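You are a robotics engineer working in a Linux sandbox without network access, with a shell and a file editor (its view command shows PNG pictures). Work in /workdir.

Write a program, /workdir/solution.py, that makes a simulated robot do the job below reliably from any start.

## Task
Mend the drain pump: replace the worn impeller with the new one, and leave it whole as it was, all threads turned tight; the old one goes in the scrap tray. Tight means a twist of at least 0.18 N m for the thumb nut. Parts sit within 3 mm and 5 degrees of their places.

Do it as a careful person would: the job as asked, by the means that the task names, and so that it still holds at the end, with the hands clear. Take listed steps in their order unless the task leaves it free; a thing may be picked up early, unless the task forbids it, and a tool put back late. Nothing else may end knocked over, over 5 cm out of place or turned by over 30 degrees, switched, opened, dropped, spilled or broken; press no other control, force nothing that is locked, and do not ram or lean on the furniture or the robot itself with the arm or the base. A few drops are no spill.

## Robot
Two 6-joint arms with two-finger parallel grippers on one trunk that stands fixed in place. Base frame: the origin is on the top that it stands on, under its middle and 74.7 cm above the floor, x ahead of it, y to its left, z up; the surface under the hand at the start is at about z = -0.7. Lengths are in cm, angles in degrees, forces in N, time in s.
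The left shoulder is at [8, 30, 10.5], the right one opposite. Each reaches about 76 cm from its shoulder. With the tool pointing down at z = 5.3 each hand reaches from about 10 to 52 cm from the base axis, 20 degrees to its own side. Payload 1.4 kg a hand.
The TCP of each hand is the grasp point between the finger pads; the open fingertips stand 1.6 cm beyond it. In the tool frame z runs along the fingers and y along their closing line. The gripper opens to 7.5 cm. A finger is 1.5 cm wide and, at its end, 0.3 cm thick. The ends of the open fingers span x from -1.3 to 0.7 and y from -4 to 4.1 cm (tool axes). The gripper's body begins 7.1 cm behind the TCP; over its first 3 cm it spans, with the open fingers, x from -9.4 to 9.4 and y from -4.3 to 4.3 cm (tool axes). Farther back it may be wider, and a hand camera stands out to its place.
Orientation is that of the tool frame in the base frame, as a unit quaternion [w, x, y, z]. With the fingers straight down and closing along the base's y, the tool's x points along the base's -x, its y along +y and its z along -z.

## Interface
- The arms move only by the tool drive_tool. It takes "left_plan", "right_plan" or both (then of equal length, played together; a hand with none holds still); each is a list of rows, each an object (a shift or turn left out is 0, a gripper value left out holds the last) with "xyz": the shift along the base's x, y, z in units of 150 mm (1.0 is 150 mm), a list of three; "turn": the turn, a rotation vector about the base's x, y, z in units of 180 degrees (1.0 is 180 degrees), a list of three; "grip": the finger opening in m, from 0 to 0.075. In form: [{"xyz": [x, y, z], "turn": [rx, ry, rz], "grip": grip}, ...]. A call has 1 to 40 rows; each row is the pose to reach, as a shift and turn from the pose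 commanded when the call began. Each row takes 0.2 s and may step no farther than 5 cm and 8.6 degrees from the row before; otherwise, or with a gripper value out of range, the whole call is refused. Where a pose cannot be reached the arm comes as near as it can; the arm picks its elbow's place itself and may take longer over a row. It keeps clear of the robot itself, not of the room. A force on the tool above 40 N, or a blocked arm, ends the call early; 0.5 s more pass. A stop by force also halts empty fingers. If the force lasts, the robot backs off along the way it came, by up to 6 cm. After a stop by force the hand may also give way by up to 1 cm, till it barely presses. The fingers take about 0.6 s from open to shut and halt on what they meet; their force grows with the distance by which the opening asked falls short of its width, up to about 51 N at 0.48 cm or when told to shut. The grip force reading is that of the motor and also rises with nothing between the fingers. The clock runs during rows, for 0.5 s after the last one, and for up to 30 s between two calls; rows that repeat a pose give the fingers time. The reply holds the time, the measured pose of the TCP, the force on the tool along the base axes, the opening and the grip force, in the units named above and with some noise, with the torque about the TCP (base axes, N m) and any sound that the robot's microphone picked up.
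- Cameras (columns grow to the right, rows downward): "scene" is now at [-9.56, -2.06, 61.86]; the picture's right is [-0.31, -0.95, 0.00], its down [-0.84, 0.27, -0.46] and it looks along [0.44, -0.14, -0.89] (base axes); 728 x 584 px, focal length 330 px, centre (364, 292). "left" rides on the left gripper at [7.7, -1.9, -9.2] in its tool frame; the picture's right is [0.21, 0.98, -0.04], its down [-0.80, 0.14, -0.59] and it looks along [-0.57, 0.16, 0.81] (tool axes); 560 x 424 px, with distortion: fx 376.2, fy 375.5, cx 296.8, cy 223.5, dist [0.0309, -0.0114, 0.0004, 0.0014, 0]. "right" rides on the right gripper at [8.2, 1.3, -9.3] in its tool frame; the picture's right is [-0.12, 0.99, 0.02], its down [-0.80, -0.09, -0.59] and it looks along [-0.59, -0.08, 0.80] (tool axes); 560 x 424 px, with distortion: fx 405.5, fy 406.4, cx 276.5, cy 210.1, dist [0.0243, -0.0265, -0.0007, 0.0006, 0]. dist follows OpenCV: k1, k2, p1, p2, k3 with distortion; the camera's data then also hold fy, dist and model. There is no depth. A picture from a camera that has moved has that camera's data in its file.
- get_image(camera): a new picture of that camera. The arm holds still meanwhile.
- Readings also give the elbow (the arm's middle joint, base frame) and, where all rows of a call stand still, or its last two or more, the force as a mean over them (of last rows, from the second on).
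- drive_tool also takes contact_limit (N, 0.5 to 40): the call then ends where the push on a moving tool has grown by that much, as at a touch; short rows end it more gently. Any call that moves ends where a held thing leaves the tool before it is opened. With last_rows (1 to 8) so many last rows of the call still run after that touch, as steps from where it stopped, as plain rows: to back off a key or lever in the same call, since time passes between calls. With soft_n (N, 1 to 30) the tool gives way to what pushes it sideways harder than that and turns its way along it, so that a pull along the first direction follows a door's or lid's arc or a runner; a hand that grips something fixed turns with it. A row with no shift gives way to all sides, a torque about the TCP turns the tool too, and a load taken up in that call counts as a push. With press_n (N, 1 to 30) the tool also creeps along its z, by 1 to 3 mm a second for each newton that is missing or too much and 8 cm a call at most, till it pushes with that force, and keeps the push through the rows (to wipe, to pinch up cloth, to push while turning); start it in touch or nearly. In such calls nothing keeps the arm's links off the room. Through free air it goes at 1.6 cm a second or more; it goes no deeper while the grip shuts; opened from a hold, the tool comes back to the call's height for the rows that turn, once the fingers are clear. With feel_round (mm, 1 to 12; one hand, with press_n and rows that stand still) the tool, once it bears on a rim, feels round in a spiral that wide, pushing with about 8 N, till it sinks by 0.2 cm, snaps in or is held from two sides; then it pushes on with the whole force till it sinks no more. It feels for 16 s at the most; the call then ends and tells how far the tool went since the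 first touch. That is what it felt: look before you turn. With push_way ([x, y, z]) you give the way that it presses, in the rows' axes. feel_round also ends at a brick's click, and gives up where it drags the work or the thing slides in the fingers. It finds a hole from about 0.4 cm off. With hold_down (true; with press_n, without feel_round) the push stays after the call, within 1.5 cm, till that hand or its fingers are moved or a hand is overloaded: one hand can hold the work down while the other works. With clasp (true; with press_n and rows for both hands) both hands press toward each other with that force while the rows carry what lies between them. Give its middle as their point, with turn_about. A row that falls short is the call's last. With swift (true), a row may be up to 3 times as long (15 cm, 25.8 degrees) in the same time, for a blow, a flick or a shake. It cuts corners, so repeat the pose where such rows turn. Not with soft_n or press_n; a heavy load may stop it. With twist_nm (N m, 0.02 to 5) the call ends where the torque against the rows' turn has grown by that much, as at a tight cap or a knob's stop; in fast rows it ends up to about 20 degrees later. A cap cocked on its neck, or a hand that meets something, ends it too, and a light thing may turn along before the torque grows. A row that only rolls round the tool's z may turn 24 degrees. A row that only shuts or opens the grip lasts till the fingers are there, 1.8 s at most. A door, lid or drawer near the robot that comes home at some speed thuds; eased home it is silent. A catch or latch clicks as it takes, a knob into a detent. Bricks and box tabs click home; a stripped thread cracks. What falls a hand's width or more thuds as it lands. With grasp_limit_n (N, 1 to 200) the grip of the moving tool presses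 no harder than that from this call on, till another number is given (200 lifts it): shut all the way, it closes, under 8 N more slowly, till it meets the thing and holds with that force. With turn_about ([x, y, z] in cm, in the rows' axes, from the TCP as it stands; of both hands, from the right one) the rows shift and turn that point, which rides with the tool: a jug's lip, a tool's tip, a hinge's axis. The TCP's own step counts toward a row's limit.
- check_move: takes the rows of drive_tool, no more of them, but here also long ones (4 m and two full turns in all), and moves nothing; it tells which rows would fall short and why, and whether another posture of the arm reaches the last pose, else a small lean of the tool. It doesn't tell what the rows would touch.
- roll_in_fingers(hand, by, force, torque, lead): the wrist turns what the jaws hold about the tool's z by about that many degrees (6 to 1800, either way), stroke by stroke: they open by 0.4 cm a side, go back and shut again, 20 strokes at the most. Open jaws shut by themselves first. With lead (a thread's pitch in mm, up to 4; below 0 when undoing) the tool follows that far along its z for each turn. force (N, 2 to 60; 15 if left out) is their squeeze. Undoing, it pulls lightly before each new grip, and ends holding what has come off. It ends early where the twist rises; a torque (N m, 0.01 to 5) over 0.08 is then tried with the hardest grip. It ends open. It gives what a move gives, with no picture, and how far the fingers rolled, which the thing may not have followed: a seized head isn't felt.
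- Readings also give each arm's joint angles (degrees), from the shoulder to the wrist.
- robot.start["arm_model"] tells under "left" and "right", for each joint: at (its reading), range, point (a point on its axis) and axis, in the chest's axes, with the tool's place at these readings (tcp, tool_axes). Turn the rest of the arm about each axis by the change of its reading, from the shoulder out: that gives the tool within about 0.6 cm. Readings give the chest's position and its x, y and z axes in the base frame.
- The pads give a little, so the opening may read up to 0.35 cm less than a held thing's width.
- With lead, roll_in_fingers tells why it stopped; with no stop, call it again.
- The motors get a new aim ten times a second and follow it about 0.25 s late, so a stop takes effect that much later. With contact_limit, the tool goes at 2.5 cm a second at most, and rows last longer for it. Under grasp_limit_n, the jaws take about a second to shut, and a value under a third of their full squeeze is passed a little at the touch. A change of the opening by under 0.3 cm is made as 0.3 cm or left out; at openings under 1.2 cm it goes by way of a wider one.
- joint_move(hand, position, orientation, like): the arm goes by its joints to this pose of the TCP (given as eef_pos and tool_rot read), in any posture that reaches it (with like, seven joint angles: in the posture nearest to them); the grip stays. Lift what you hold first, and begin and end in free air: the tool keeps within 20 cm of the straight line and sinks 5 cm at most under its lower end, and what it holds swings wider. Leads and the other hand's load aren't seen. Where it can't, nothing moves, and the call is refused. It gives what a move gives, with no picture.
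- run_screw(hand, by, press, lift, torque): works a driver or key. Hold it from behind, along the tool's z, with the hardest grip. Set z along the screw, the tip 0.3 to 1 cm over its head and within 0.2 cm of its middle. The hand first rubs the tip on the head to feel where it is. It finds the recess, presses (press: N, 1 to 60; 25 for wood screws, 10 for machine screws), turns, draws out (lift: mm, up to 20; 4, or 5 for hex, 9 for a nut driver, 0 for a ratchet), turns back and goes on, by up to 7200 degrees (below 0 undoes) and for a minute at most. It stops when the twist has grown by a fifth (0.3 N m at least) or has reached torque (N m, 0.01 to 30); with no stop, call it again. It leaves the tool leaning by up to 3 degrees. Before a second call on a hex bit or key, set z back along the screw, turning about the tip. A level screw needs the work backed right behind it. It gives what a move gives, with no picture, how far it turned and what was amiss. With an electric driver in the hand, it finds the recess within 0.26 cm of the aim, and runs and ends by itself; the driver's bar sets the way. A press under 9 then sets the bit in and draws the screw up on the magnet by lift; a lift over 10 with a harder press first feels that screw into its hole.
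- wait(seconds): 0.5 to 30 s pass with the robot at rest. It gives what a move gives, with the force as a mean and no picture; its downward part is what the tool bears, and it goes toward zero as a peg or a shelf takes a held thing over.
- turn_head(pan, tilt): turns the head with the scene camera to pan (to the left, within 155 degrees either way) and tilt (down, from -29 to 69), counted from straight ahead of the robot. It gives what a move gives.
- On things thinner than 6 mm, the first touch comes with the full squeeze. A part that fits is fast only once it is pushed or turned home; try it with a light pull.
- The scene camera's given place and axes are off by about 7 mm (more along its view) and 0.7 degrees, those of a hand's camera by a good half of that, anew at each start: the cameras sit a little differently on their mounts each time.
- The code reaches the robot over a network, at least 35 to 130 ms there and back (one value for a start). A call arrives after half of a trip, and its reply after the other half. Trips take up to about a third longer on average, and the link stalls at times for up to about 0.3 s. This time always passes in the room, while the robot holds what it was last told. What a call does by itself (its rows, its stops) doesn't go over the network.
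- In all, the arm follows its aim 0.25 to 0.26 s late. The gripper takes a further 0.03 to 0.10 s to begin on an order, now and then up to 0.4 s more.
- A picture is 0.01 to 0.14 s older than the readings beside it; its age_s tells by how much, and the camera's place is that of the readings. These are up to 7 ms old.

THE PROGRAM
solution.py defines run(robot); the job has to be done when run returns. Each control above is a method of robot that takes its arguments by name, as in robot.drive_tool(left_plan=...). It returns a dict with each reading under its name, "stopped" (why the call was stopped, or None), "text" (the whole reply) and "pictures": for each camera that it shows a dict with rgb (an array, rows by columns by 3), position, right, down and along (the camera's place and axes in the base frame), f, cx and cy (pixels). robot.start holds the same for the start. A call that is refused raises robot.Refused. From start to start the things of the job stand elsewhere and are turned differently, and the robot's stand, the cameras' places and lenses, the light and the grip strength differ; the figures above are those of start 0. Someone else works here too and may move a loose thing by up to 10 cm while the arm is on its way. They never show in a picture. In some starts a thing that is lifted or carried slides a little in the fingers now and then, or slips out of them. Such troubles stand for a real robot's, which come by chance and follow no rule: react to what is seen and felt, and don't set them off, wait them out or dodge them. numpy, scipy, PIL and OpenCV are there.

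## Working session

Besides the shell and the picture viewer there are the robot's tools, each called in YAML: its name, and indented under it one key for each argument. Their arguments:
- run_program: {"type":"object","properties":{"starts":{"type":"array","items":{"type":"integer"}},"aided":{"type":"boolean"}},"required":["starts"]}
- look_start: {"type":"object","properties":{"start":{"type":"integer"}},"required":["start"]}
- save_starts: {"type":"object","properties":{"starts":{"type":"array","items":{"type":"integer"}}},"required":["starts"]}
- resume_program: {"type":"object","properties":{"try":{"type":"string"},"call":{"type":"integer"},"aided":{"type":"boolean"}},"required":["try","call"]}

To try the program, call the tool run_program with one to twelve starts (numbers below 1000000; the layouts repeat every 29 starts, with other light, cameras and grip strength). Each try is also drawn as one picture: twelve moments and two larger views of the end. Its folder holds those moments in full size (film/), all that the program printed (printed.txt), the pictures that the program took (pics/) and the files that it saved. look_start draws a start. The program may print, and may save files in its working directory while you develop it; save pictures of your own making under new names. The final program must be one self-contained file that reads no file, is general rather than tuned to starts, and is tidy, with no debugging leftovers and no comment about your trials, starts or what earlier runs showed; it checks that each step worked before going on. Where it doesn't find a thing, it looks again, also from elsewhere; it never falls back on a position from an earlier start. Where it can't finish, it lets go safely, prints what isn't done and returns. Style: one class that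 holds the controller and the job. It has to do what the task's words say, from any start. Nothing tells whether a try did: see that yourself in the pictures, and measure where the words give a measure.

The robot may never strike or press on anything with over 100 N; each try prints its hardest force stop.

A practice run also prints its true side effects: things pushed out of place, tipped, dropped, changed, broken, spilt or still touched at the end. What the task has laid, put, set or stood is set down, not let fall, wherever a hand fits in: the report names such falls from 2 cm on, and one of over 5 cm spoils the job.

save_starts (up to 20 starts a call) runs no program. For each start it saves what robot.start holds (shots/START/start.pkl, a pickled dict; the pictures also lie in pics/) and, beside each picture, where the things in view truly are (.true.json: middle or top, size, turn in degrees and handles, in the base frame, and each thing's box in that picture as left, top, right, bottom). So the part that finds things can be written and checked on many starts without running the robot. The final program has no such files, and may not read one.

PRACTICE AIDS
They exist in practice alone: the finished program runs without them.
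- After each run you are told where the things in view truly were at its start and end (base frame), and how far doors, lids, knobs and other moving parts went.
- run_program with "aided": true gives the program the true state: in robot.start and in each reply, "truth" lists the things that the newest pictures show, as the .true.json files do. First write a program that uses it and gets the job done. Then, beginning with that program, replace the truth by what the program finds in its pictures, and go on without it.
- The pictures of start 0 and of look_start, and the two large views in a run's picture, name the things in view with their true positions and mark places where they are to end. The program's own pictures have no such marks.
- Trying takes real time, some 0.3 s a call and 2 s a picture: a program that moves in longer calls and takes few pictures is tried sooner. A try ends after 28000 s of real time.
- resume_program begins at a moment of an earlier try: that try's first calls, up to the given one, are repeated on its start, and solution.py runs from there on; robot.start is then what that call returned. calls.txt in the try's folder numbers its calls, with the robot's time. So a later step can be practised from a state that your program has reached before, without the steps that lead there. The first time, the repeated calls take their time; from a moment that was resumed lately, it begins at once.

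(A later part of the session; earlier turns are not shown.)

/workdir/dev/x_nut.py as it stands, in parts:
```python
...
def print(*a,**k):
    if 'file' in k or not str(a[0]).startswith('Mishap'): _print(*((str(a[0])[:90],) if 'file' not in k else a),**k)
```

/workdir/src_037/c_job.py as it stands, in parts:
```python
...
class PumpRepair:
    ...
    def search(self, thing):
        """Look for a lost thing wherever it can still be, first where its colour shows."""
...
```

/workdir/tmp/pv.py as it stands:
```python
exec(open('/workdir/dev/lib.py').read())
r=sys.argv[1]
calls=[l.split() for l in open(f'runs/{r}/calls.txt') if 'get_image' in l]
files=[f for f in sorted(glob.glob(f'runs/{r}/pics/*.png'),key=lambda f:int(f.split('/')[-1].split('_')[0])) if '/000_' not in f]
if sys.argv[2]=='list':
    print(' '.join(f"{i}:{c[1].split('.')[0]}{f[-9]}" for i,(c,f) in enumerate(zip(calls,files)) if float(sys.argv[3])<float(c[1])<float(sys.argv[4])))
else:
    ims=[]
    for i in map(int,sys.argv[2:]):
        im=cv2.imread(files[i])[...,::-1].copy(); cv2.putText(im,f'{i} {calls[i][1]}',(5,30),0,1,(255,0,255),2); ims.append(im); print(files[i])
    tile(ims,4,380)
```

```bash
cd /workdir && python tmp/pv.py 038_start260 list 300 1200 | cut -c1-2500; sed -n 195,215p runs/038_start260/calls.txt | cut -c1-60 | tr '\n' ';'
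```

```text
42:302r 43:310r 44:310s 45:312r 46:315r 47:319r 48:323r 49:324r 50:332r 51:332s 52:338r 53:342r 54:348r 55:354r 56:355r 57:370r 58:371s 59:374r 60:377r 61:381r 62:383r 63:385r 64:386r 65:402r 66:402s 67:404r 68:407r 69:412r 70:415r 71:421r 72:422r 73:433r 74:433s 75:438r 76:442r 77:447r 78:451s 79:452r 80:459s 81:459r 82:467s 83:467r 84:470s 85:470r 86:474s 87:475r 88:480s 89:480r 90:484s 91:484r 92:492s 93:492r 94:516s 95:517r 96:534s 97:535r 98:556s 99:556r 100:560s 101:560r 102:585s 103:585r 104:614s 105:614r 106:620s 107:620r 108:626s 109:626r 110:651s 111:651r 112:669s 113:669r 114:696s 115:696r 116:709s 117:710r 118:727s 119:728r 120:733s 121:733r 122:739s 123:739r 124:746s 125:746r 126:749s 127:749r 128:753s 129:753r 130:771s 131:771r 132:780s 133:780r 134:787s 135:788r 136:815s 137:815r 138:831s 139:832r 140:840s 141:840r 142:861s 143:861r 144:869s 145:869r 146:889s 147:889r 148:909s 149:909r 150:914s 151:914r 152:941s 153:941r 154:965s 155:965r 156:991s 157:992r 158:1006s 159:1006r 160:1014s 161:1014r 162:1020s 163:1020r 164:1027s 165:1027r 166:1031s 167:1031r 168:1038s 169:1038r 170:1043s 171:1043r 172:1050s 173:1050r 174:1057s 175:1057r 176:1063s 177:1063r 178:1084s 179:1084r 180:1108s 181:1108r 182:1127s 183:1127r 184:1158r 185:1161r 186:1165r 187:1166s 188:1171r 189:1181r 190:1184s 191:1184r 192:1191s 193:1191r
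195 330.7 s drive_tool;196 332.5 s drive_tool;197 332.6 s get_image;198 332.9 s get_image;199 338.8 s drive_tool;200 338.9 s get_image;201 340.4 s drive_tool;202 341.4 s drive_tool;203 342.4 s drive_tool;204 342.5 s get_image;205 343.8 s drive_tool;206 346.4 s drive_tool;207 348.5 s wait;208 348.6 s get_image;209 353.8 s drive_tool;210 354.0 s get_image;211 354.9 s drive_tool;212 355.7 s drive_tool;213 355.8 s get_image;214 358.2 s drive_tool;215 360.4 s drive_tool;
```

```bash
cd /workdir && python tmp/pv.py 038_start260 75 76 77 78 81 83 85 87 89 91 93 95 >/dev/null
```

```text
(no output)
```

View /workdir/tmp/s.png

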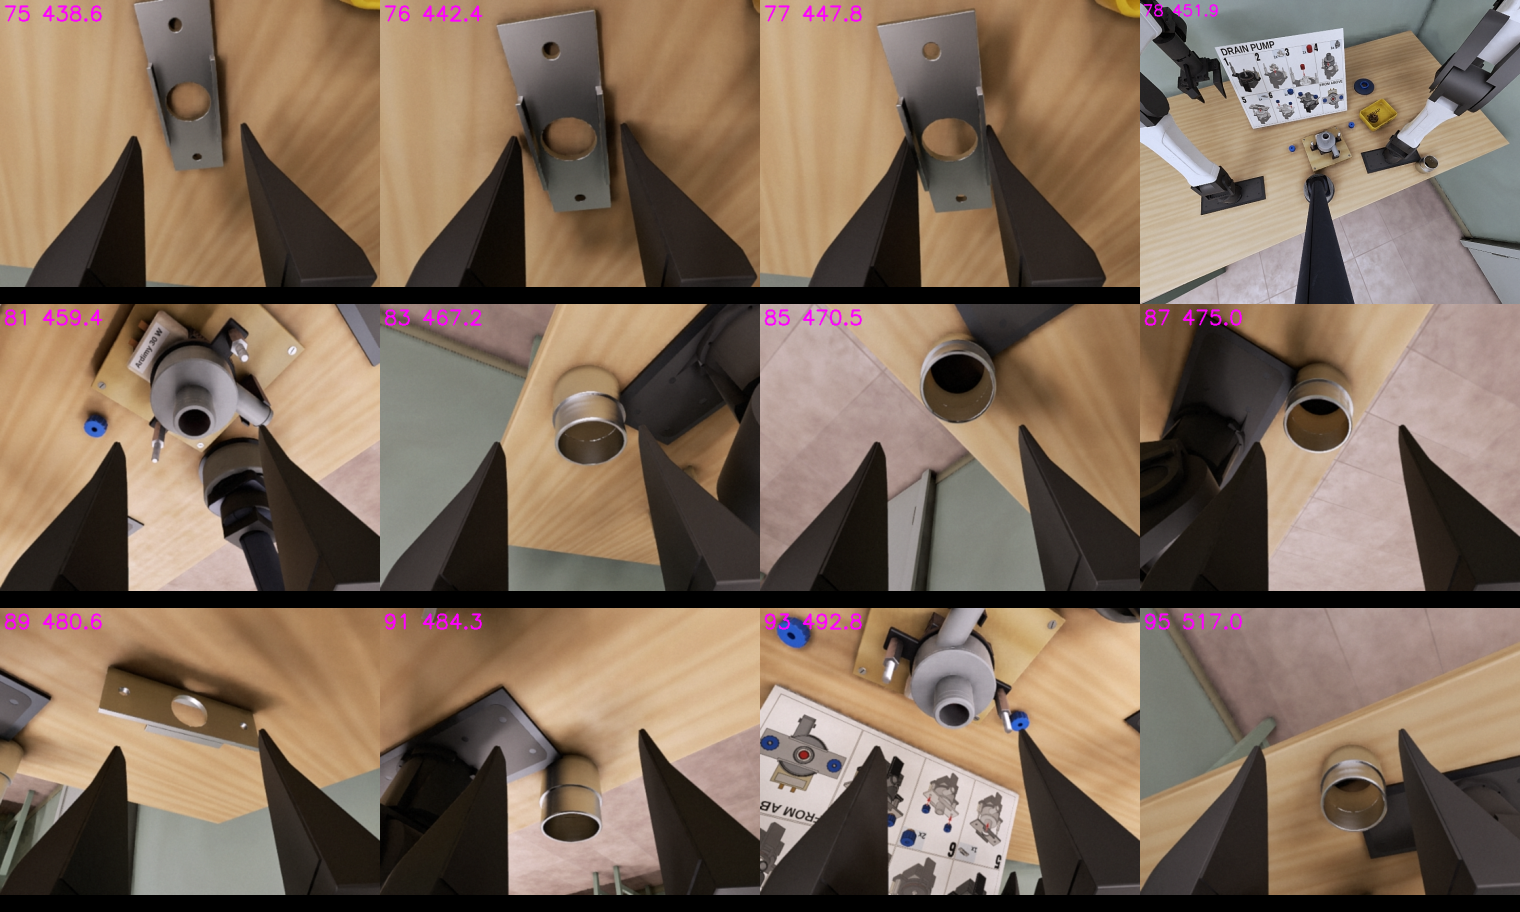

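run_program:
  starts: [268,269,270,271,272,273,274,275,276,277,278,279]

```text
start 268: the program ran to its end; ended at 696 s after 448 calls; force stops 0; side effects: none; picture: runs/039_start268/film.png
truly, at the start (base frame, cm): new impeller middle [26.9, 20.0, 0.4], turned 129.0 degrees; pump housing middle [15.6, 10.1, 7.7], turned -98.0 degrees; clamp bar middle [17.0, 9.9, 8.4], turned -98.0 degrees; thumb nut middle [17.7, 14.8, 9.3], turned -179.0 degrees; thumb nut middle [16.4, 5.1, 9.2], turned -98.0 degrees; scrap top [19.0, -15.2, -0.4], turned -92.0 degrees; dust filter middle [35.3, -27.9, 0.1], turned -50.0 degrees; leaflet middle [46.5, 15.9, 13.3], turned -96.0 degrees; scrap tray middle [19.0, -15.2, 0.7], turned -92.0 degrees
truly, at the end (base frame, cm): pump housing middle [15.5, 10.2, 7.7], turned -98.0 degrees; clamp bar middle [17.0, 10.0, 8.4], turned -98.0 degrees; shaft clip middle [17.0, 9.9, 7.9], turned -98.0 degrees; thumb nut middle [17.7, 14.8, 9.2], turned 84.0 degrees; thumb nut middle [16.4, 5.1, 9.2], turned 55.0 degrees; worn impeller middle [19.2, -13.3, 0.8], turned -92.0 degrees; scrap top [19.0, -15.2, -0.4], turned -92.0 degrees; dust filter middle [35.3, -27.9, 0.1], turned -50.0 degrees; leaflet middle [46.5, 15.9, 13.3], turned -96.0 degrees; scrap tray middle [19.0, -15.2, 0.7], turned -92.0 degrees; trim sleeve middle [-6.4, -21.6, 2.1], turned -132.0 degrees
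The pump is mended.

start 269: the program ran to its end; ended at 728 s after 444 calls; force stops 0; side effects: none; picture: runs/039_start269/film.png
truly, at the start (base frame, cm): new impeller middle [8.7, 0.0, 0.3], turned -6.0 degrees; pump housing middle [16.6, -14.8, 8.2], turned -89.0 degrees; clamp bar middle [18.2, -14.7, 9.0], turned -89.0 degrees; thumb nut middle [18.2, -9.4, 9.8], turned -6.0 degrees; thumb nut middle [18.3, -20.1, 9.8], turned 32.0 degrees; scrap top [25.1, -41.6, -0.5], turned -103.0 degrees; scrap tray middle [25.1, -41.6, 0.6], turned -103.0 degrees; dust filter middle [43.1, -49.6, 0.0], turned -22.0 degrees; leaflet middle [38.1, -9.4, 13.3], turned -88.0 degrees; trim sleeve middle [-1.5, -49.7, 2.0], turned -119.0 degrees
truly, at the end (base frame, cm): pump housing middle [16.6, -14.7, 8.2], turned -89.0 degrees; clamp bar middle [18.2, -14.7, 9.0], turned -90.0 degrees; thumb nut middle [18.2, -9.4, 9.8], turned 120.0 degrees; thumb nut middle [18.3, -20.1, 9.8], turned -14.0 degrees; worn impeller middle [25.0, -41.7, 0.7], turned -163.0 degrees; scrap top [25.1, -41.6, -0.5], turned -103.0 degrees; scrap tray middle [25.1, -41.6, 0.6], turned -103.0 degrees; leaflet middle [38.1, -9.4, 13.3], turned -88.0 degrees; dust filter middle [43.1, -49.6, 0.0], turned -22.0 degrees; trim sleeve middle [-1.5, -49.7, 2.0], turned -119.0 degrees
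The pump is mended.

start 270: the program ran to its end; ended at 731 s after 437 calls; force stops 0; side effects: none; picture: runs/039_start270/film.png
truly, at the start (base frame, cm): new impeller middle [11.1, 1.5, 0.9], turned 67.0 degrees; pump housing middle [13.4, -13.6, 8.9], turned -96.0 degrees; clamp bar middle [15.0, -13.8, 9.7], turned -96.0 degrees; thumb nut middle [15.7, -8.4, 10.6], turned -129.0 degrees; thumb nut middle [14.4, -19.2, 10.6], turned -147.0 degrees; dust filter middle [39.2, -49.8, 0.5], turned -65.0 degrees; leaflet middle [43.2, -7.2, 12.3], turned -114.0 degrees; scrap tray middle [17.7, -42.2, 1.2], turned -93.0 degrees
truly, at the end (base frame, cm): pump housing middle [13.3, -13.6, 8.9], turned -96.0 degrees; clamp bar middle [15.0, -13.8, 9.7], turned -97.0 degrees; thumb nut middle [15.7, -8.4, 10.5], turned -48.0 degrees; thumb nut middle [14.4, -19.2, 10.5], turned 71.0 degrees; worn impeller middle [17.7, -42.3, 1.3], turned 131.0 degrees; scrap tray middle [17.7, -42.2, 1.2], turned -93.0 degrees; dust filter middle [39.2, -49.8, 0.5], turned -65.0 degrees; leaflet middle [43.2, -7.2, 12.3], turned -114.0 degrees; trim sleeve middle [-8.1, -42.9, 2.6], turned -66.0 degrees
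The pump is mended.

start 271: the program ran to its end; ended at 685 s after 432 calls; force stops 0; side effects: none; picture: runs/039_start271/film.png
truly, at the start (base frame, cm): new impeller middle [30.7, -15.9, 0.8], turned -102.0 degrees; pump housing middle [21.4, -34.2, 8.4], turned -84.0 degrees; clamp bar middle [22.9, -34.1, 9.1], turned -84.0 degrees; thumb nut middle [22.4, -29.0, 9.9], turned -84.0 degrees; thumb nut middle [23.5, -39.1, 9.9], turned -152.0 degrees; scrap top [31.5, -58.4, 0.0], turned -90.0 degrees; trim sleeve middle [10.6, -64.3, 2.5], turned -101.0 degrees; scrap tray middle [31.5, -58.4, 1.1], turned -90.0 degrees; dust filter middle [54.8, -66.5, 0.5], turned -57.0 degrees
truly, at the end (base frame, cm): pump housing middle [21.4, -34.2, 8.4], turned -84.0 degrees; clamp bar middle [22.9, -34.1, 9.1], turned -84.0 degrees; shaft clip middle [22.9, -34.1, 8.6], turned -99.0 degrees; thumb nut middle [22.4, -29.0, 9.9], turned -71.0 degrees; thumb nut middle [23.5, -39.1, 9.9], turned -3.0 degrees; worn impeller middle [31.5, -56.4, 1.2], turned -105.0 degrees; scrap top [31.5, -58.4, 0.0], turned -90.0 degrees; leaflet middle [51.4, -26.8, 13.4], turned -72.0 degrees; scrap tray middle [31.5, -58.4, 1.1], turned -90.0 degrees; trim sleeve middle [10.6, -64.3, 2.5], turned -101.0 degrees
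The pump is mended.

start 272: the program ran to its end; ended at 743 s after 455 calls; force stops 0; side effects: none; picture: runs/039_start272/film.png
truly, at the start (base frame, cm): new impeller middle [36.9, 15.4, 0.7], turned -58.0 degrees; pump housing middle [19.7, 12.0, 8.3], turned -101.0 degrees; clamp bar middle [21.2, 11.7, 9.0], turned -101.0 degrees; thumb nut middle [22.2, 16.8, 9.9], turned 11.0 degrees; thumb nut middle [20.3, 6.7, 9.8], turned -101.0 degrees; scrap top [22.5, -14.0, -0.1], turned -97.0 degrees; dust filter middle [35.1, -28.3, 0.3], turned -71.0 degrees; leaflet middle [52.8, 7.8, 13.6], turned -100.0 degrees; scrap tray middle [22.5, -14.0, 1.0], turned -97.0 degrees; trim sleeve middle [2.6, -16.6, 2.4], turned -101.0 degrees
truly, at the end (base frame, cm): pump housing middle [19.6, 12.0, 8.3], turned -100.0 degrees; clamp bar middle [21.1, 11.7, 9.0], turned -101.0 degrees; thumb nut middle [22.2, 16.8, 9.8], turned -42.0 degrees; thumb nut middle [20.3, 6.7, 9.8], turned -107.0 degrees; worn impeller middle [23.0, -12.6, 1.1], turned -128.0 degrees; scrap top [22.5, -14.0, -0.1], turned -97.0 degrees; dust filter middle [35.1, -28.3, 0.3], turned -71.0 degrees; scrap tray middle [22.5, -14.0, 1.0], turned -97.0 degrees; trim sleeve middle [2.6, -16.6, 2.4], turned -101.0 degrees; leaflet middle [52.8, 7.8, 13.6], turned -100.0 degrees
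The pump is mended.

start 273: the program ran to its end; ended at 726 s after 449 calls; force stops 0; side effects: none; picture: runs/039_start273/film.png
truly, at the start (base frame, cm): new impeller middle [11.8, -19.3, 0.7], turned 136.0 degrees; pump housing middle [20.1, -12.6, 8.0], turned -76.0 degrees; clamp bar middle [21.6, -12.3, 8.7], turned -76.0 degrees; thumb nut middle [20.4, -7.6, 9.4], turned 58.0 degrees; thumb nut middle [22.8, -16.9, 9.4], turned -76.0 degrees; scrap top [33.5, -35.7, 0.0], turned -75.0 degrees; scrap tray middle [33.5, -35.7, 1.1], turned -75.0 degrees; dust filter middle [55.1, -35.7, 0.4], turned -60.0 degrees; leaflet middle [41.6, -0.5, 12.4], turned -71.0 degrees; trim sleeve middle [14.2, -46.3, 2.5], turned -49.0 degrees
truly, at the end (base frame, cm): pump housing middle [20.2, -12.6, 8.0], turned -76.0 degrees; clamp bar middle [21.5, -12.3, 8.7], turned -76.0 degrees; thumb nut middle [20.4, -7.6, 9.4], turned 173.0 degrees; thumb nut middle [22.8, -16.9, 9.4], turned -16.0 degrees; worn impeller middle [33.9, -37.7, 1.1], turned -83.0 degrees; scrap top [33.5, -35.7, 0.0], turned -75.0 degrees; scrap tray middle [33.5, -35.7, 1.1], turned -75.0 degrees; leaflet middle [41.6, -0.5, 12.4], turned -71.0 degrees; dust filter middle [55.1, -35.7, 0.4], turned -60.0 degrees
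The pump is mended.

start 274: the program ran to its end; ended at 713 s after 458 calls; force stops 0; side effects: none; picture: runs/039_start274/film.png
truly, at the start (base frame, cm): new impeller middle [15.1, -22.6, 0.7], turned 55.0 degrees; pump housing middle [18.5, -9.5, 7.9], turned -80.0 degrees; clamp bar middle [19.9, -9.2, 8.6], turned -80.0 degrees; thumb nut middle [19.1, -4.5, 9.3], turned -80.0 degrees; thumb nut middle [20.7, -14.0, 9.3], turned -80.0 degrees; scrap top [30.6, -35.8, 0.0], turned -72.0 degrees; dust filter middle [45.5, -32.2, 0.4], turned -100.0 degrees; scrap tray middle [30.6, -35.8, 1.1], turned -72.0 degrees; leaflet middle [44.4, 1.5, 12.7], turned -61.0 degrees; trim sleeve middle [5.8, -46.1, 2.5], turned -38.0 degrees
truly, at the end (base frame, cm): pump housing middle [18.5, -9.4, 7.9], turned -80.0 degrees; clamp bar middle [19.8, -9.2, 8.6], turned -81.0 degrees; thumb nut middle [19.1, -4.5, 9.3], turned 55.0 degrees; thumb nut middle [20.7, -14.0, 9.3], turned -105.0 degrees; worn impeller middle [30.7, -36.0, 1.1], turned -147.0 degrees; scrap top [30.6, -35.8, 0.0], turned -72.0 degrees; scrap tray middle [30.6, -35.8, 1.1], turned -72.0 degrees; dust filter middle [45.5, -32.2, 0.4], turned -100.0 degrees; leaflet middle [44.4, 1.5, 12.7], turned -61.0 degrees; trim sleeve middle [5.8, -46.1, 2.5], turned -38.0 degrees
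The pump is mended.

start 275: the program ran to its end; ended at 681 s after 437 calls; force stops 0; side effects: none; picture: runs/039_start275/film.png
truly, at the start (base frame, cm): new impeller middle [13.8, 6.3, 0.5], turned 113.0 degrees; pump housing middle [17.6, 17.2, 8.5], turned -93.0 degrees; clamp bar middle [19.2, 17.1, 9.3], turned -93.0 degrees; thumb nut middle [19.5, 22.5, 10.2], turned 79.0 degrees; thumb nut middle [18.9, 11.7, 10.1], turned -93.0 degrees; scrap top [23.1, -12.2, -0.3], turned -84.0 degrees; leaflet middle [48.5, 24.0, 13.1], turned -110.0 degrees; dust filter middle [40.5, -18.8, 0.1], turned -64.0 degrees; scrap tray middle [23.1, -12.2, 0.8], turned -84.0 degrees; trim sleeve middle [-0.9, -14.5, 2.2], turned -83.0 degrees
truly, at the end (base frame, cm): pump housing middle [17.5, 17.2, 8.5], turned -94.0 degrees; clamp bar middle [19.1, 17.1, 9.3], turned -94.0 degrees; shaft clip middle [19.2, 17.1, 8.7], turned -93.0 degrees; thumb nut middle [19.5, 22.5, 10.1], turned -127.0 degrees; thumb nut middle [18.9, 11.7, 10.1], turned 73.0 degrees; worn impeller middle [22.9, -10.5, 0.9], turned -114.0 degrees; scrap top [23.1, -12.2, -0.3], turned -84.0 degrees; leaflet middle [48.5, 24.0, 13.1], turned -110.0 degrees; scrap tray middle [23.1, -12.2, 0.8], turned -84.0 degrees; dust filter middle [40.5, -18.8, 0.1], turned -64.0 degrees; trim sleeve middle [-0.9, -14.5, 2.2], turned -83.0 degrees
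The pump is mended.

start 276: the program ran to its end; ended at 845 s after 573 calls; force stops 0; side effects: none; picture: runs/039_start276/film.png
truly, at the start (base frame, cm): new impeller middle [13.9, 5.3, 0.7], turned -96.0 degrees; pump housing middle [13.1, 16.9, 8.0], turned -91.0 degrees; clamp bar middle [14.5, 16.9, 8.7], turned -91.0 degrees; thumb nut middle [14.6, 21.7, 9.6], turned -148.0 degrees; thumb nut middle [14.5, 12.0, 9.6], turned -140.0 degrees; scrap top [19.6, -11.5, 0.0], turned -95.0 degrees; leaflet middle [42.6, 24.4, 12.5], turned -96.0 degrees; dust filter middle [34.5, -15.4, 0.5], turned -36.0 degrees; scrap tray middle [19.6, -11.5, 1.1], turned -95.0 degrees
truly, at the end (base frame, cm): pump housing middle [13.0, 16.9, 8.0], turned -91.0 degrees; clamp bar middle [14.5, 16.9, 8.7], turned -91.0 degrees; shaft clip middle [14.5, 16.9, 8.2], turned -90.0 degrees; thumb nut middle [14.6, 21.7, 9.4], turned 2.0 degrees; thumb nut middle [14.5, 12.0, 9.4], turned 68.0 degrees; worn impeller middle [19.6, -9.3, 1.1], turned -110.0 degrees; scrap top [19.6, -11.5, 0.0], turned -95.0 degrees; dust filter middle [34.5, -15.4, 0.5], turned -36.0 degrees; leaflet middle [42.6, 24.4, 12.5], turned -96.0 degrees; scrap tray middle [19.6, -11.5, 1.1], turned -95.0 degrees
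The pump is mended.

start 277: the program ran to its end; ended at 711 s after 454 calls; force stops 0; side effects: none; picture: runs/039_start277/film.png
truly, at the start (base frame, cm): new impeller middle [25.7, -35.9, 0.9], turned -29.0 degrees; pump housing middle [18.7, -21.9, 8.9], turned -84.0 degrees; clamp bar middle [20.4, -21.8, 9.7], turned -84.0 degrees; thumb nut middle [19.8, -16.3, 10.5], turned -84.0 degrees; thumb nut middle [20.9, -27.2, 10.5], turned -84.0 degrees; leaflet middle [49.3, -20.4, 13.0], turned -89.0 degrees; scrap tray middle [29.2, -48.7, 1.1], turned -71.0 degrees; dust filter middle [50.6, -49.0, 0.5], turned -88.0 degrees; trim sleeve middle [5.8, -56.0, 2.5], turned -39.0 degrees
truly, at the end (base frame, cm): pump housing middle [18.7, -21.9, 8.9], turned -84.0 degrees; clamp bar middle [20.4, -21.7, 9.7], turned -85.0 degrees; thumb nut middle [19.8, -16.3, 10.5], turned -35.0 degrees; thumb nut middle [20.9, -27.2, 10.5], turned -80.0 degrees; worn impeller middle [29.9, -50.8, 1.3], turned -101.0 degrees; scrap top [29.2, -48.7, 0.0], turned -71.0 degrees; scrap tray middle [29.2, -48.7, 1.1], turned -71.0 degrees; leaflet middle [49.3, -20.4, 13.0], turned -89.0 degrees; trim sleeve middle [5.8, -56.0, 2.5], turned -39.0 degrees; dust filter middle [50.6, -49.0, 0.5], turned -88.0 degrees
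The pump is mended.

start 278: the program ran to its end; ended at 713 s after 440 calls; force stops 0; side effects: none; picture: runs/039_start278/film.png
truly, at the start (base frame, cm): new impeller middle [17.0, -0.3, 0.5], turned 153.0 degrees; pump housing middle [16.3, -16.1, 8.4], turned -98.0 degrees; clamp bar middle [17.9, -16.3, 9.2], turned -98.0 degrees; thumb nut middle [18.7, -11.0, 10.2], turned 22.0 degrees; thumb nut middle [17.1, -21.7, 10.0], turned -98.0 degrees; leaflet middle [45.5, -22.7, 11.7], turned -86.0 degrees; scrap tray middle [19.8, -44.7, 0.7], turned -101.0 degrees; dust filter middle [38.6, -56.2, 0.1], turned -98.0 degrees; trim sleeve middle [-1.4, -46.0, 2.1], turned -57.0 degrees
truly, at the end (base frame, cm): pump housing middle [16.3, -16.0, 8.4], turned -98.0 degrees; clamp bar middle [17.8, -16.3, 9.2], turned -99.0 degrees; thumb nut middle [18.7, -11.0, 10.0], turned -36.0 degrees; thumb nut middle [17.1, -21.7, 10.0], turned 53.0 degrees; worn impeller middle [20.1, -42.8, 0.9], turned 161.0 degrees; scrap top [19.8, -44.7, -0.4], turned -101.0 degrees; leaflet middle [45.5, -22.7, 11.7], turned -86.0 degrees; scrap tray middle [19.8, -44.7, 0.7], turned -101.0 degrees; trim sleeve middle [-1.4, -46.0, 2.1], turned -57.0 degrees; dust filter middle [38.6, -56.2, 0.1], turned -98.0 degrees
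The pump is mended.

start 279: the program ran to its end; ended at 723 s after 460 calls; force stops 0; side effects: none; picture: runs/039_start279/film.png
truly, at the start (base frame, cm): new impeller middle [27.0, 35.5, 0.9], turned 65.0 degrees; pump housing middle [17.2, 12.2, 8.1], turned -91.0 degrees; clamp bar middle [18.7, 12.1, 8.8], turned -91.0 degrees; thumb nut middle [18.8, 17.0, 9.6], turned 24.0 degrees; thumb nut middle [18.6, 7.3, 9.6], turned -133.0 degrees; scrap top [24.3, -13.5, 0.2], turned -86.0 degrees; dust filter middle [36.0, -24.7, 0.6], turned -111.0 degrees; leaflet middle [49.7, 15.1, 12.8], turned -107.0 degrees; scrap tray middle [24.3, -13.5, 1.3], turned -86.0 degrees; trim sleeve middle [-1.5, -17.7, 2.7], turned -136.0 degrees
truly, at the end (base frame, cm): pump housing middle [17.2, 12.1, 8.1], turned -92.0 degrees; clamp bar middle [18.6, 12.1, 8.8], turned -91.0 degrees; shaft clip middle [18.7, 12.1, 8.3], turned -93.0 degrees; thumb nut middle [18.8, 17.0, 9.6], turned -172.0 degrees; thumb nut middle [18.6, 7.3, 9.6], turned -5.0 degrees; worn impeller middle [24.5, -12.0, 1.3], turned -116.0 degrees; scrap top [24.3, -13.5, 0.2], turned -86.0 degrees; dust filter middle [36.0, -24.7, 0.6], turned -111.0 degrees; leaflet middle [49.7, 15.1, 12.8], turned -107.0 degrees; scrap tray middle [24.3, -13.5, 1.3], turned -86.0 degrees; trim sleeve middle [-1.5, -17.7, 2.7], turned -136.0 degrees
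The pump is mended.
```

```bash
cd /workdir; cat runs/03[567]_*/out.txt | grep -o "heard: [a-z, ]*" | sort | uniq -c; python - <<'E'
import glob,re,numpy as np
T=[];R=[]
for f in glob.glob('/workdir/runs/03[567]_*/out.txt'):
    for l in open(f):
        m=re.search(r'\] tight \[(.*)\] (\d+)',l)
        if m: T.append(np.mean(eval('['+m.group(1)+']')[-2:]))
        m=re.search(r'\] run (\S+) False (\S+)',l)
        if m: R.append(float(m.group(2)))
print(len(T),'final twist',np.percentile(T,[0,5,50,100]).round(2),'free-running',np.percentile(R,[5,50,95,100]).round(2))
E
```

```text
     27 heard: pop
     27 heard: snap
      7 heard: thud
55 final twist [0.4  0.4  0.42 0.5 ] free-running [0.01 0.05 0.09 0.18]
```

run_program:
  starts: [280,281,282,283,284,40517,118233,305871,462090,577346,731208,904655]

```text
start 280: the program ran to its end; ended at 768 s after 491 calls; force stops 0; side effects: none; picture: runs/040_start280/film.png
truly, at the start (base frame, cm): new impeller middle [19.1, 5.3, 1.2], turned 3.0 degrees; pump housing middle [19.6, -10.1, 8.9], turned -81.0 degrees; clamp bar middle [21.2, -9.9, 9.7], turned -81.0 degrees; thumb nut middle [20.4, -4.7, 10.6], turned 82.0 degrees; thumb nut middle [22.0, -15.1, 10.6], turned -76.0 degrees; scrap top [31.8, -34.1, 0.4], turned -91.0 degrees; scrap tray middle [31.8, -34.1, 1.5], turned -91.0 degrees; dust filter middle [50.2, -39.7, 0.8], turned -59.0 degrees; leaflet middle [39.4, 0.7, 13.1], turned -73.0 degrees; trim sleeve middle [12.9, -41.5, 2.9], turned -81.0 degrees
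truly, at the end (base frame, cm): pump housing middle [19.6, -10.2, 8.9], turned -81.0 degrees; clamp bar middle [21.2, -10.0, 9.7], turned 98.0 degrees; thumb nut middle [20.4, -4.7, 10.5], turned 172.0 degrees; thumb nut middle [22.0, -15.1, 10.5], turned -154.0 degrees; worn impeller middle [31.8, -36.0, 1.6], turned 150.0 degrees; scrap top [31.8, -34.1, 0.4], turned -91.0 degrees; scrap tray middle [31.8, -34.1, 1.5], turned -91.0 degrees; leaflet middle [39.4, 0.7, 13.1], turned -73.0 degrees; dust filter middle [50.2, -39.7, 0.8], turned -59.0 degrees
The pump is mended.

start 281: the program ran to its end; ended at 739 s after 442 calls; force stops 0; side effects: none; picture: runs/040_start281/film.png
truly, at the start (base frame, cm): new impeller middle [24.4, 37.2, 0.4], turned 120.0 degrees; pump housing middle [17.7, 18.7, 8.0], turned -91.0 degrees; clamp bar middle [19.2, 18.7, 8.8], turned -91.0 degrees; thumb nut middle [19.3, 23.8, 9.6], turned -91.0 degrees; thumb nut middle [19.1, 13.5, 9.6], turned -91.0 degrees; scrap top [25.5, -7.1, -0.4], turned -94.0 degrees; leaflet middle [48.3, 24.7, 13.5], turned -103.0 degrees; dust filter middle [38.8, -12.0, 0.1], turned -95.0 degrees; scrap tray middle [25.5, -7.1, 0.7], turned -94.0 degrees; trim sleeve middle [7.1, -10.8, 2.1], turned -69.0 degrees
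truly, at the end (base frame, cm): pump housing middle [17.6, 18.7, 8.0], turned -91.0 degrees; clamp bar middle [19.1, 18.6, 8.8], turned -91.0 degrees; shaft clip middle [19.2, 18.7, 8.3], turned -90.0 degrees; thumb nut middle [19.3, 23.8, 9.6], turned 160.0 degrees; thumb nut middle [19.1, 13.5, 9.6], turned 155.0 degrees; worn impeller middle [26.0, -5.3, 0.8], turned -109.0 degrees; scrap top [25.5, -7.1, -0.4], turned -94.0 degrees; leaflet middle [48.3, 24.7, 13.5], turned -103.0 degrees; trim sleeve middle [7.1, -10.8, 2.1], turned -69.0 degrees; dust filter middle [38.8, -12.0, 0.1], turned -95.0 degrees; scrap tray middle [25.5, -7.1, 0.7], turned -94.0 degrees
The pump is mended.

start 282: the program ran to its end; ended at 682 s after 425 calls; force stops 0; side effects: none; picture: runs/040_start282/film.png
truly, at the start (base frame, cm): new impeller middle [16.9, 3.0, 0.2], turned 23.0 degrees; pump housing middle [14.2, -10.6, 8.0], turned -91.0 degrees; clamp bar middle [15.8, -10.6, 8.7], turned -91.0 degrees; thumb nut middle [15.9, -5.3, 9.6], turned 147.0 degrees; thumb nut middle [15.7, -15.8, 9.5], turned -91.0 degrees; scrap top [20.8, -36.0, -0.6], turned -95.0 degrees; scrap tray middle [20.8, -36.0, 0.5], turned -95.0 degrees; leaflet middle [40.7, -13.2, 11.8], turned -81.0 degrees; dust filter middle [41.0, -49.0, -0.1], turned -107.0 degrees; trim sleeve middle [2.5, -45.0, 1.9], turned -35.0 degrees
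truly, at the end (base frame, cm): pump housing middle [14.1, -10.5, 8.0], turned -91.0 degrees; clamp bar middle [15.7, -10.5, 8.7], turned -92.0 degrees; thumb nut middle [15.9, -5.3, 9.6], turned -38.0 degrees; thumb nut middle [15.7, -15.8, 9.6], turned 136.0 degrees; worn impeller middle [20.8, -38.0, 0.6], turned 126.0 degrees; scrap top [20.8, -36.0, -0.6], turned -95.0 degrees; scrap tray middle [20.8, -36.0, 0.5], turned -95.0 degrees; leaflet middle [40.7, -13.2, 11.8], turned -81.0 degrees; dust filter middle [41.0, -49.0, -0.1], turned -107.0 degrees; trim sleeve middle [2.5, -45.0, 1.9], turned -35.0 degrees
The pump is mended.

start 283: the program ran to its end; ended at 712 s after 434 calls; force stops 0; side effects: none; picture: runs/040_start283/film.png
truly, at the start (base frame, cm): new impeller middle [23.4, 4.5, 0.7], turned -60.0 degrees; pump housing middle [16.4, -17.1, 8.6], turned -95.0 degrees; clamp bar middle [18.0, -17.3, 9.4], turned -95.0 degrees; thumb nut middle [18.5, -11.9, 10.2], turned -95.0 degrees; thumb nut middle [17.5, -22.6, 10.4], turned 150.0 degrees; scrap top [21.8, -44.3, -0.2], turned -110.0 degrees; scrap tray middle [21.8, -44.3, 0.9], turned -110.0 degrees; dust filter middle [36.9, -55.9, 0.3], turned -95.0 degrees; trim sleeve middle [-0.4, -51.7, 2.3], turned -53.0 degrees; leaflet middle [43.7, -14.0, 13.1], turned -110.0 degrees
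truly, at the end (base frame, cm): pump housing middle [16.4, -17.1, 8.6], turned -95.0 degrees; clamp bar middle [17.9, -17.4, 9.4], turned -95.0 degrees; thumb nut middle [18.5, -11.9, 10.2], turned -130.0 degrees; thumb nut middle [17.5, -22.6, 10.2], turned -53.0 degrees; worn impeller middle [22.5, -42.5, 1.1], turned 129.0 degrees; scrap top [21.8, -44.3, -0.2], turned -110.0 degrees; scrap tray middle [21.8, -44.3, 0.9], turned -110.0 degrees; leaflet middle [43.7, -14.0, 13.1], turned -110.0 degrees; dust filter middle [36.9, -55.9, 0.3], turned -95.0 degrees; trim sleeve middle [-0.4, -51.7, 2.3], turned -53.0 degrees
The pump is mended.

start 284: the program ran to its end; ended at 685 s after 425 calls; force stops 0; side effects: none; picture: runs/040_start284/film.png
truly, at the start (base frame, cm): new impeller middle [15.1, 0.6, 0.9], turned -61.0 degrees; pump housing middle [17.7, -17.6, 8.3], turned -94.0 degrees; clamp bar middle [19.1, -17.7, 9.0], turned -94.0 degrees; thumb nut middle [19.5, -12.8, 9.8], turned -24.0 degrees; thumb nut middle [18.8, -22.6, 9.9], turned 137.0 degrees; leaflet middle [44.0, -21.0, 13.1], turned -98.0 degrees; scrap tray middle [22.3, -46.4, 1.3], turned -92.0 degrees; dust filter middle [43.6, -50.8, 0.7], turned -36.0 degrees; trim sleeve middle [-1.2, -49.3, 2.7], turned -40.0 degrees
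truly, at the end (base frame, cm): pump housing middle [17.7, -17.5, 8.3], turned -94.0 degrees; clamp bar middle [19.1, -17.7, 9.0], turned -94.0 degrees; thumb nut middle [19.5, -12.8, 9.7], turned 8.0 degrees; thumb nut middle [18.8, -22.6, 9.7], turned -33.0 degrees; worn impeller middle [22.4, -46.5, 1.3], turned 178.0 degrees; scrap top [22.3, -46.4, 0.2], turned -92.0 degrees; leaflet middle [44.0, -21.0, 13.1], turned -98.0 degrees; scrap tray middle [22.3, -46.4, 1.3], turned -92.0 degrees; dust filter middle [43.6, -50.8, 0.7], turned -36.0 degrees; trim sleeve middle [-1.2, -49.3, 2.7], turned -40.0 degrees
The pump is mended.

start 40517: the program ran to its end; ended at 815 s after 499 calls; force stops 0; side effects: none; picture: runs/040_start40517/film.png
truly, at the start (base frame, cm): new impeller middle [17.3, 5.3, 0.9], turned -124.0 degrees; pump housing middle [17.5, -10.6, 8.3], turned -83.0 degrees; clamp bar middle [19.0, -10.4, 9.0], turned -83.0 degrees; thumb nut middle [18.4, -5.5, 9.9], turned 158.0 degrees; thumb nut middle [19.6, -15.4, 9.8], turned -83.0 degrees; scrap top [27.9, -37.5, 0.1], turned -79.0 degrees; dust filter middle [48.2, -40.1, 0.6], turned -99.0 degrees; scrap tray middle [27.9, -37.5, 1.2], turned -79.0 degrees; leaflet middle [41.1, 1.1, 13.2], turned -100.0 degrees; trim sleeve middle [3.2, -45.5, 2.6], turned -109.0 degrees
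truly, at the end (base frame, cm): pump housing middle [17.5, -10.6, 8.3], turned -84.0 degrees; clamp bar middle [19.0, -10.5, 9.0], turned -84.0 degrees; thumb nut middle [18.4, -5.5, 9.8], turned 117.0 degrees; thumb nut middle [19.6, -15.4, 9.8], turned -25.0 degrees; worn impeller middle [28.2, -39.4, 1.3], turned 160.0 degrees; scrap top [27.9, -37.5, 0.1], turned -79.0 degrees; scrap tray middle [27.9, -37.5, 1.2], turned -79.0 degrees; leaflet middle [41.1, 1.1, 13.2], turned -100.0 degrees; trim sleeve middle [3.2, -45.5, 2.6], turned -109.0 degrees; dust filter middle [48.2, -40.1, 0.6], turned -99.0 degrees
The pump is mended.

start 118233: the program ran to its end; ended at 853 s after 517 calls; force stops 0; side effects: none; picture: runs/040_start118233/film.png
truly, at the start (base frame, cm): new impeller middle [18.8, 7.9, 0.5], turned -106.0 degrees; pump housing middle [17.3, -5.0, 8.1], turned -97.0 degrees; clamp bar middle [18.8, -5.2, 8.8], turned -97.0 degrees; thumb nut middle [19.4, -0.1, 9.6], turned 3.0 degrees; thumb nut middle [18.3, -10.2, 9.6], turned -112.0 degrees; scrap top [21.8, -32.7, -0.3], turned -82.0 degrees; scrap tray middle [21.8, -32.7, 0.8], turned -82.0 degrees; dust filter middle [35.2, -37.6, 0.2], turned -97.0 degrees; leaflet middle [44.2, -4.7, 13.6], turned -94.0 degrees; trim sleeve middle [-3.0, -38.2, 2.2], turned -97.0 degrees
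truly, at the end (base frame, cm): pump housing middle [17.3, -4.9, 8.1], turned -97.0 degrees; clamp bar middle [18.8, -5.1, 8.8], turned -97.0 degrees; thumb nut middle [19.4, -0.1, 9.6], turned -112.0 degrees; thumb nut middle [18.3, -10.2, 9.6], turned -76.0 degrees; worn impeller middle [22.1, -34.8, 0.9], turned 142.0 degrees; scrap top [21.8, -32.7, -0.3], turned -82.0 degrees; scrap tray middle [21.8, -32.7, 0.8], turned -82.0 degrees; dust filter middle [35.2, -37.6, 0.2], turned -97.0 degrees; leaflet middle [44.2, -4.7, 13.6], turned -94.0 degrees; trim sleeve middle [-3.0, -38.2, 2.2], turned -97.0 degrees
Mishap: the new impeller slipped out of the fingers.
Mishap: the new impeller doesn't lie as it was set down.
The pump is mended.

start 305871: the program ran to its end; ended at 708 s after 429 calls; force stops 0; side effects: none; picture: runs/040_start305871/film.png
truly, at the start (base frame, cm): new impeller middle [8.7, 0.0, 0.3], turned -6.0 degrees; pump housing middle [16.6, -14.8, 8.2], turned -89.0 degrees; clamp bar middle [18.2, -14.7, 9.0], turned -89.0 degrees; thumb nut middle [18.2, -9.4, 9.8], turned -6.0 degrees; thumb nut middle [18.3, -20.1, 9.8], turned 32.0 degrees; scrap top [25.1, -41.6, -0.5], turned -103.0 degrees; scrap tray middle [25.1, -41.6, 0.6], turned -103.0 degrees; dust filter middle [43.1, -49.6, 0.0], turned -22.0 degrees; leaflet middle [38.1, -9.4, 13.3], turned -88.0 degrees; trim sleeve middle [-1.5, -49.7, 2.0], turned -119.0 degrees
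truly, at the end (base frame, cm): pump housing middle [16.7, -14.8, 8.2], turned -89.0 degrees; clamp bar middle [18.2, -14.8, 9.0], turned -90.0 degrees; thumb nut middle [18.2, -9.4, 9.8], turned 136.0 degrees; thumb nut middle [18.3, -20.1, 9.8], turned 83.0 degrees; worn impeller middle [25.2, -41.6, 0.7], turned -163.0 degrees; scrap top [25.1, -41.6, -0.5], turned -103.0 degrees; scrap tray middle [25.1, -41.6, 0.6], turned -103.0 degrees; leaflet middle [38.1, -9.4, 13.3], turned -88.0 degrees; dust filter middle [43.1, -49.6, 0.0], turned -22.0 degrees; trim sleeve middle [-1.5, -49.7, 2.0], turned -119.0 degrees
The pump is mended.

start 462090: the program ran to its end; ended at 754 s after 468 calls; force stops 0; side effects: none; picture: runs/040_start462090/film.png
truly, at the start (base frame, cm): new impeller middle [17.3, 5.3, 0.9], turned -124.0 degrees; pump housing middle [17.5, -10.6, 8.3], turned -83.0 degrees; clamp bar middle [19.0, -10.4, 9.0], turned -83.0 degrees; thumb nut middle [18.4, -5.5, 9.9], turned 158.0 degrees; thumb nut middle [19.6, -15.4, 9.8], turned -83.0 degrees; scrap top [27.9, -37.5, 0.1], turned -79.0 degrees; dust filter middle [48.2, -40.1, 0.6], turned -99.0 degrees; scrap tray middle [27.9, -37.5, 1.2], turned -79.0 degrees; leaflet middle [41.1, 1.1, 13.2], turned -100.0 degrees; trim sleeve middle [3.2, -45.5, 2.6], turned -109.0 degrees
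truly, at the end (base frame, cm): pump housing middle [17.5, -10.6, 8.3], turned -84.0 degrees; clamp bar middle [18.9, -10.5, 9.0], turned -83.0 degrees; thumb nut middle [18.4, -5.5, 9.8], turned 58.0 degrees; thumb nut middle [19.6, -15.4, 9.8], turned -28.0 degrees; worn impeller middle [28.2, -39.3, 1.3], turned 146.0 degrees; scrap top [27.9, -37.5, 0.1], turned -79.0 degrees; scrap tray middle [27.9, -37.5, 1.2], turned -79.0 degrees; leaflet middle [41.1, 1.1, 13.2], turned -100.0 degrees; trim sleeve middle [3.2, -45.5, 2.6], turned -109.0 degrees; dust filter middle [48.2, -40.1, 0.6], turned -99.0 degrees
The pump is mended.

start 577346: the program ran to its end; ended at 711 s after 424 calls; force stops 0; side effects: none; picture: runs/040_start577346/film.png
truly, at the start (base frame, cm): new impeller middle [13.8, 6.3, 0.5], turned 113.0 degrees; pump housing middle [17.6, 17.2, 8.5], turned -93.0 degrees; clamp bar middle [19.2, 17.1, 9.3], turned -93.0 degrees; thumb nut middle [19.5, 22.5, 10.2], turned 79.0 degrees; thumb nut middle [18.9, 11.7, 10.1], turned -93.0 degrees; scrap top [23.1, -12.2, -0.3], turned -84.0 degrees; leaflet middle [48.5, 24.0, 13.1], turned -110.0 degrees; dust filter middle [40.5, -18.8, 0.1], turned -64.0 degrees; scrap tray middle [23.1, -12.2, 0.8], turned -84.0 degrees; trim sleeve middle [-0.9, -14.5, 2.2], turned -83.0 degrees
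truly, at the end (base frame, cm): pump housing middle [17.5, 17.2, 8.5], turned -93.0 degrees; clamp bar middle [19.1, 17.2, 9.3], turned -94.0 degrees; shaft clip middle [19.2, 17.1, 8.7], turned -95.0 degrees; thumb nut middle [19.5, 22.5, 10.1], turned 86.0 degrees; thumb nut middle [18.9, 11.7, 10.1], turned 176.0 degrees; worn impeller middle [22.9, -10.2, 0.9], turned -130.0 degrees; scrap top [23.1, -12.2, -0.3], turned -84.0 degrees; leaflet middle [48.5, 24.0, 13.1], turned -110.0 degrees; dust filter middle [40.5, -18.8, 0.1], turned -64.0 degrees; scrap tray middle [23.1, -12.2, 0.8], turned -84.0 degrees; trim sleeve middle [-0.9, -14.5, 2.2], turned -83.0 degrees
The pump is mended.

start 731208: the program ran to its end; ended at 744 s after 444 calls; force stops 0; side effects: none; picture: runs/040_start731208/film.png
truly, at the start (base frame, cm): new impeller middle [0.8, 9.5, 1.3], turned -104.0 degrees; pump housing middle [12.9, -8.8, 9.2], turned -86.0 degrees; clamp bar middle [14.5, -8.7, 10.0], turned -86.0 degrees; thumb nut middle [14.2, -3.3, 10.9], turned -38.0 degrees; thumb nut middle [14.9, -14.1, 10.9], turned 92.0 degrees; scrap top [21.8, -36.3, 0.4], turned -90.0 degrees; dust filter middle [36.4, -38.4, 0.9], turned -103.0 degrees; scrap tray middle [21.8, -36.3, 1.5], turned -90.0 degrees; leaflet middle [39.0, -3.5, 12.8], turned -101.0 degrees; trim sleeve middle [-0.2, -42.0, 2.9], turned -100.0 degrees
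truly, at the end (base frame, cm): pump housing middle [12.9, -8.8, 9.2], turned -87.0 degrees; clamp bar middle [14.5, -8.8, 10.0], turned -87.0 degrees; thumb nut middle [14.2, -3.3, 10.8], turned 61.0 degrees; thumb nut middle [14.9, -14.1, 10.8], turned 74.0 degrees; worn impeller middle [21.7, -38.2, 1.7], turned 150.0 degrees; scrap top [21.8, -36.3, 0.4], turned -90.0 degrees; scrap tray middle [21.8, -36.3, 1.5], turned -90.0 degrees; dust filter middle [36.4, -38.4, 0.9], turned -103.0 degrees; trim sleeve middle [-0.2, -42.0, 2.9], turned -100.0 degrees; leaflet middle [39.0, -3.5, 12.8], turned -101.0 degrees
The pump is mended.

start 904655: the program ran to its end; ended at 789 s after 477 calls; force stops 0; side effects: ef filter was pushed out of place; picture: runs/040_start904655/film.png
truly, at the start (base frame, cm): new impeller middle [18.8, 7.9, 0.5], turned -106.0 degrees; pump housing middle [17.3, -5.0, 8.1], turned -97.0 degrees; clamp bar middle [18.8, -5.2, 8.8], turned -97.0 degrees; thumb nut middle [19.4, -0.1, 9.6], turned 3.0 degrees; thumb nut middle [18.3, -10.2, 9.6], turned -112.0 degrees; scrap top [21.8, -32.7, -0.3], turned -82.0 degrees; scrap tray middle [21.8, -32.7, 0.8], turned -82.0 degrees; dust filter middle [35.2, -37.6, 0.2], turned -97.0 degrees; leaflet middle [44.2, -4.7, 13.6], turned -94.0 degrees; trim sleeve middle [-3.0, -38.2, 2.2], turned -97.0 degrees
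truly, at the end (base frame, cm): pump housing middle [17.3, -5.0, 8.1], turned -97.0 degrees; clamp bar middle [18.8, -5.1, 8.8], turned -97.0 degrees; thumb nut middle [19.4, -0.1, 9.6], turned -98.0 degrees; thumb nut middle [18.3, -10.2, 9.6], turned -123.0 degrees; worn impeller middle [22.0, -34.5, 0.9], turned 173.0 degrees; scrap top [21.7, -32.5, -0.3], turned -82.0 degrees; scrap tray middle [21.7, -32.5, 0.8], turned -82.0 degrees; dust filter middle [34.7, -31.5, 0.2], turned -96.0 degrees; leaflet middle [44.2, -4.7, 13.6], turned -94.0 degrees; trim sleeve middle [-3.0, -38.2, 2.2], turned -97.0 degrees
Mishap: the clamp bar slipped out of the fingers.
The pump is mended.
```

```bash
cd /workdir; python tmp/pv.py 040_start904655 list 130 600 | cut -c1-1500
```

```text
12:132r 13:132s 14:138r 15:145r 16:146s 17:149r 18:150r 19:237r 20:237s 21:244r 22:251r 23:251s 24:256r 25:257r 26:262r 27:262s 28:269s 29:269r 30:276s 31:276r 32:282s 33:282r 34:286s 35:286r 36:292s 37:292r 38:295s 39:295r 40:319r 41:321r 42:327r 43:327s 44:330r 45:336r 46:337s 47:343r 48:344r 49:349r 50:349s 51:352r 52:360r 53:361s 54:363r 55:365r 56:369r 57:369s 58:372r 59:380r 60:380s 61:383r 62:385r 63:388r 64:392r 65:393r 66:401r 67:401s 68:406r 69:409r 70:413r 71:418r 72:421r 73:436r 74:437s 75:440r 76:442r 77:446r 78:448r 79:452r 80:469r 81:469s 82:471r 83:474r 84:479r 85:482r 86:487r 87:498r 88:499s 89:504r 90:507r 91:512r 92:517r 93:520r 94:535r 95:536s 96:539r 97:542r 98:545r 99:549r 100:551r 101:554r
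```

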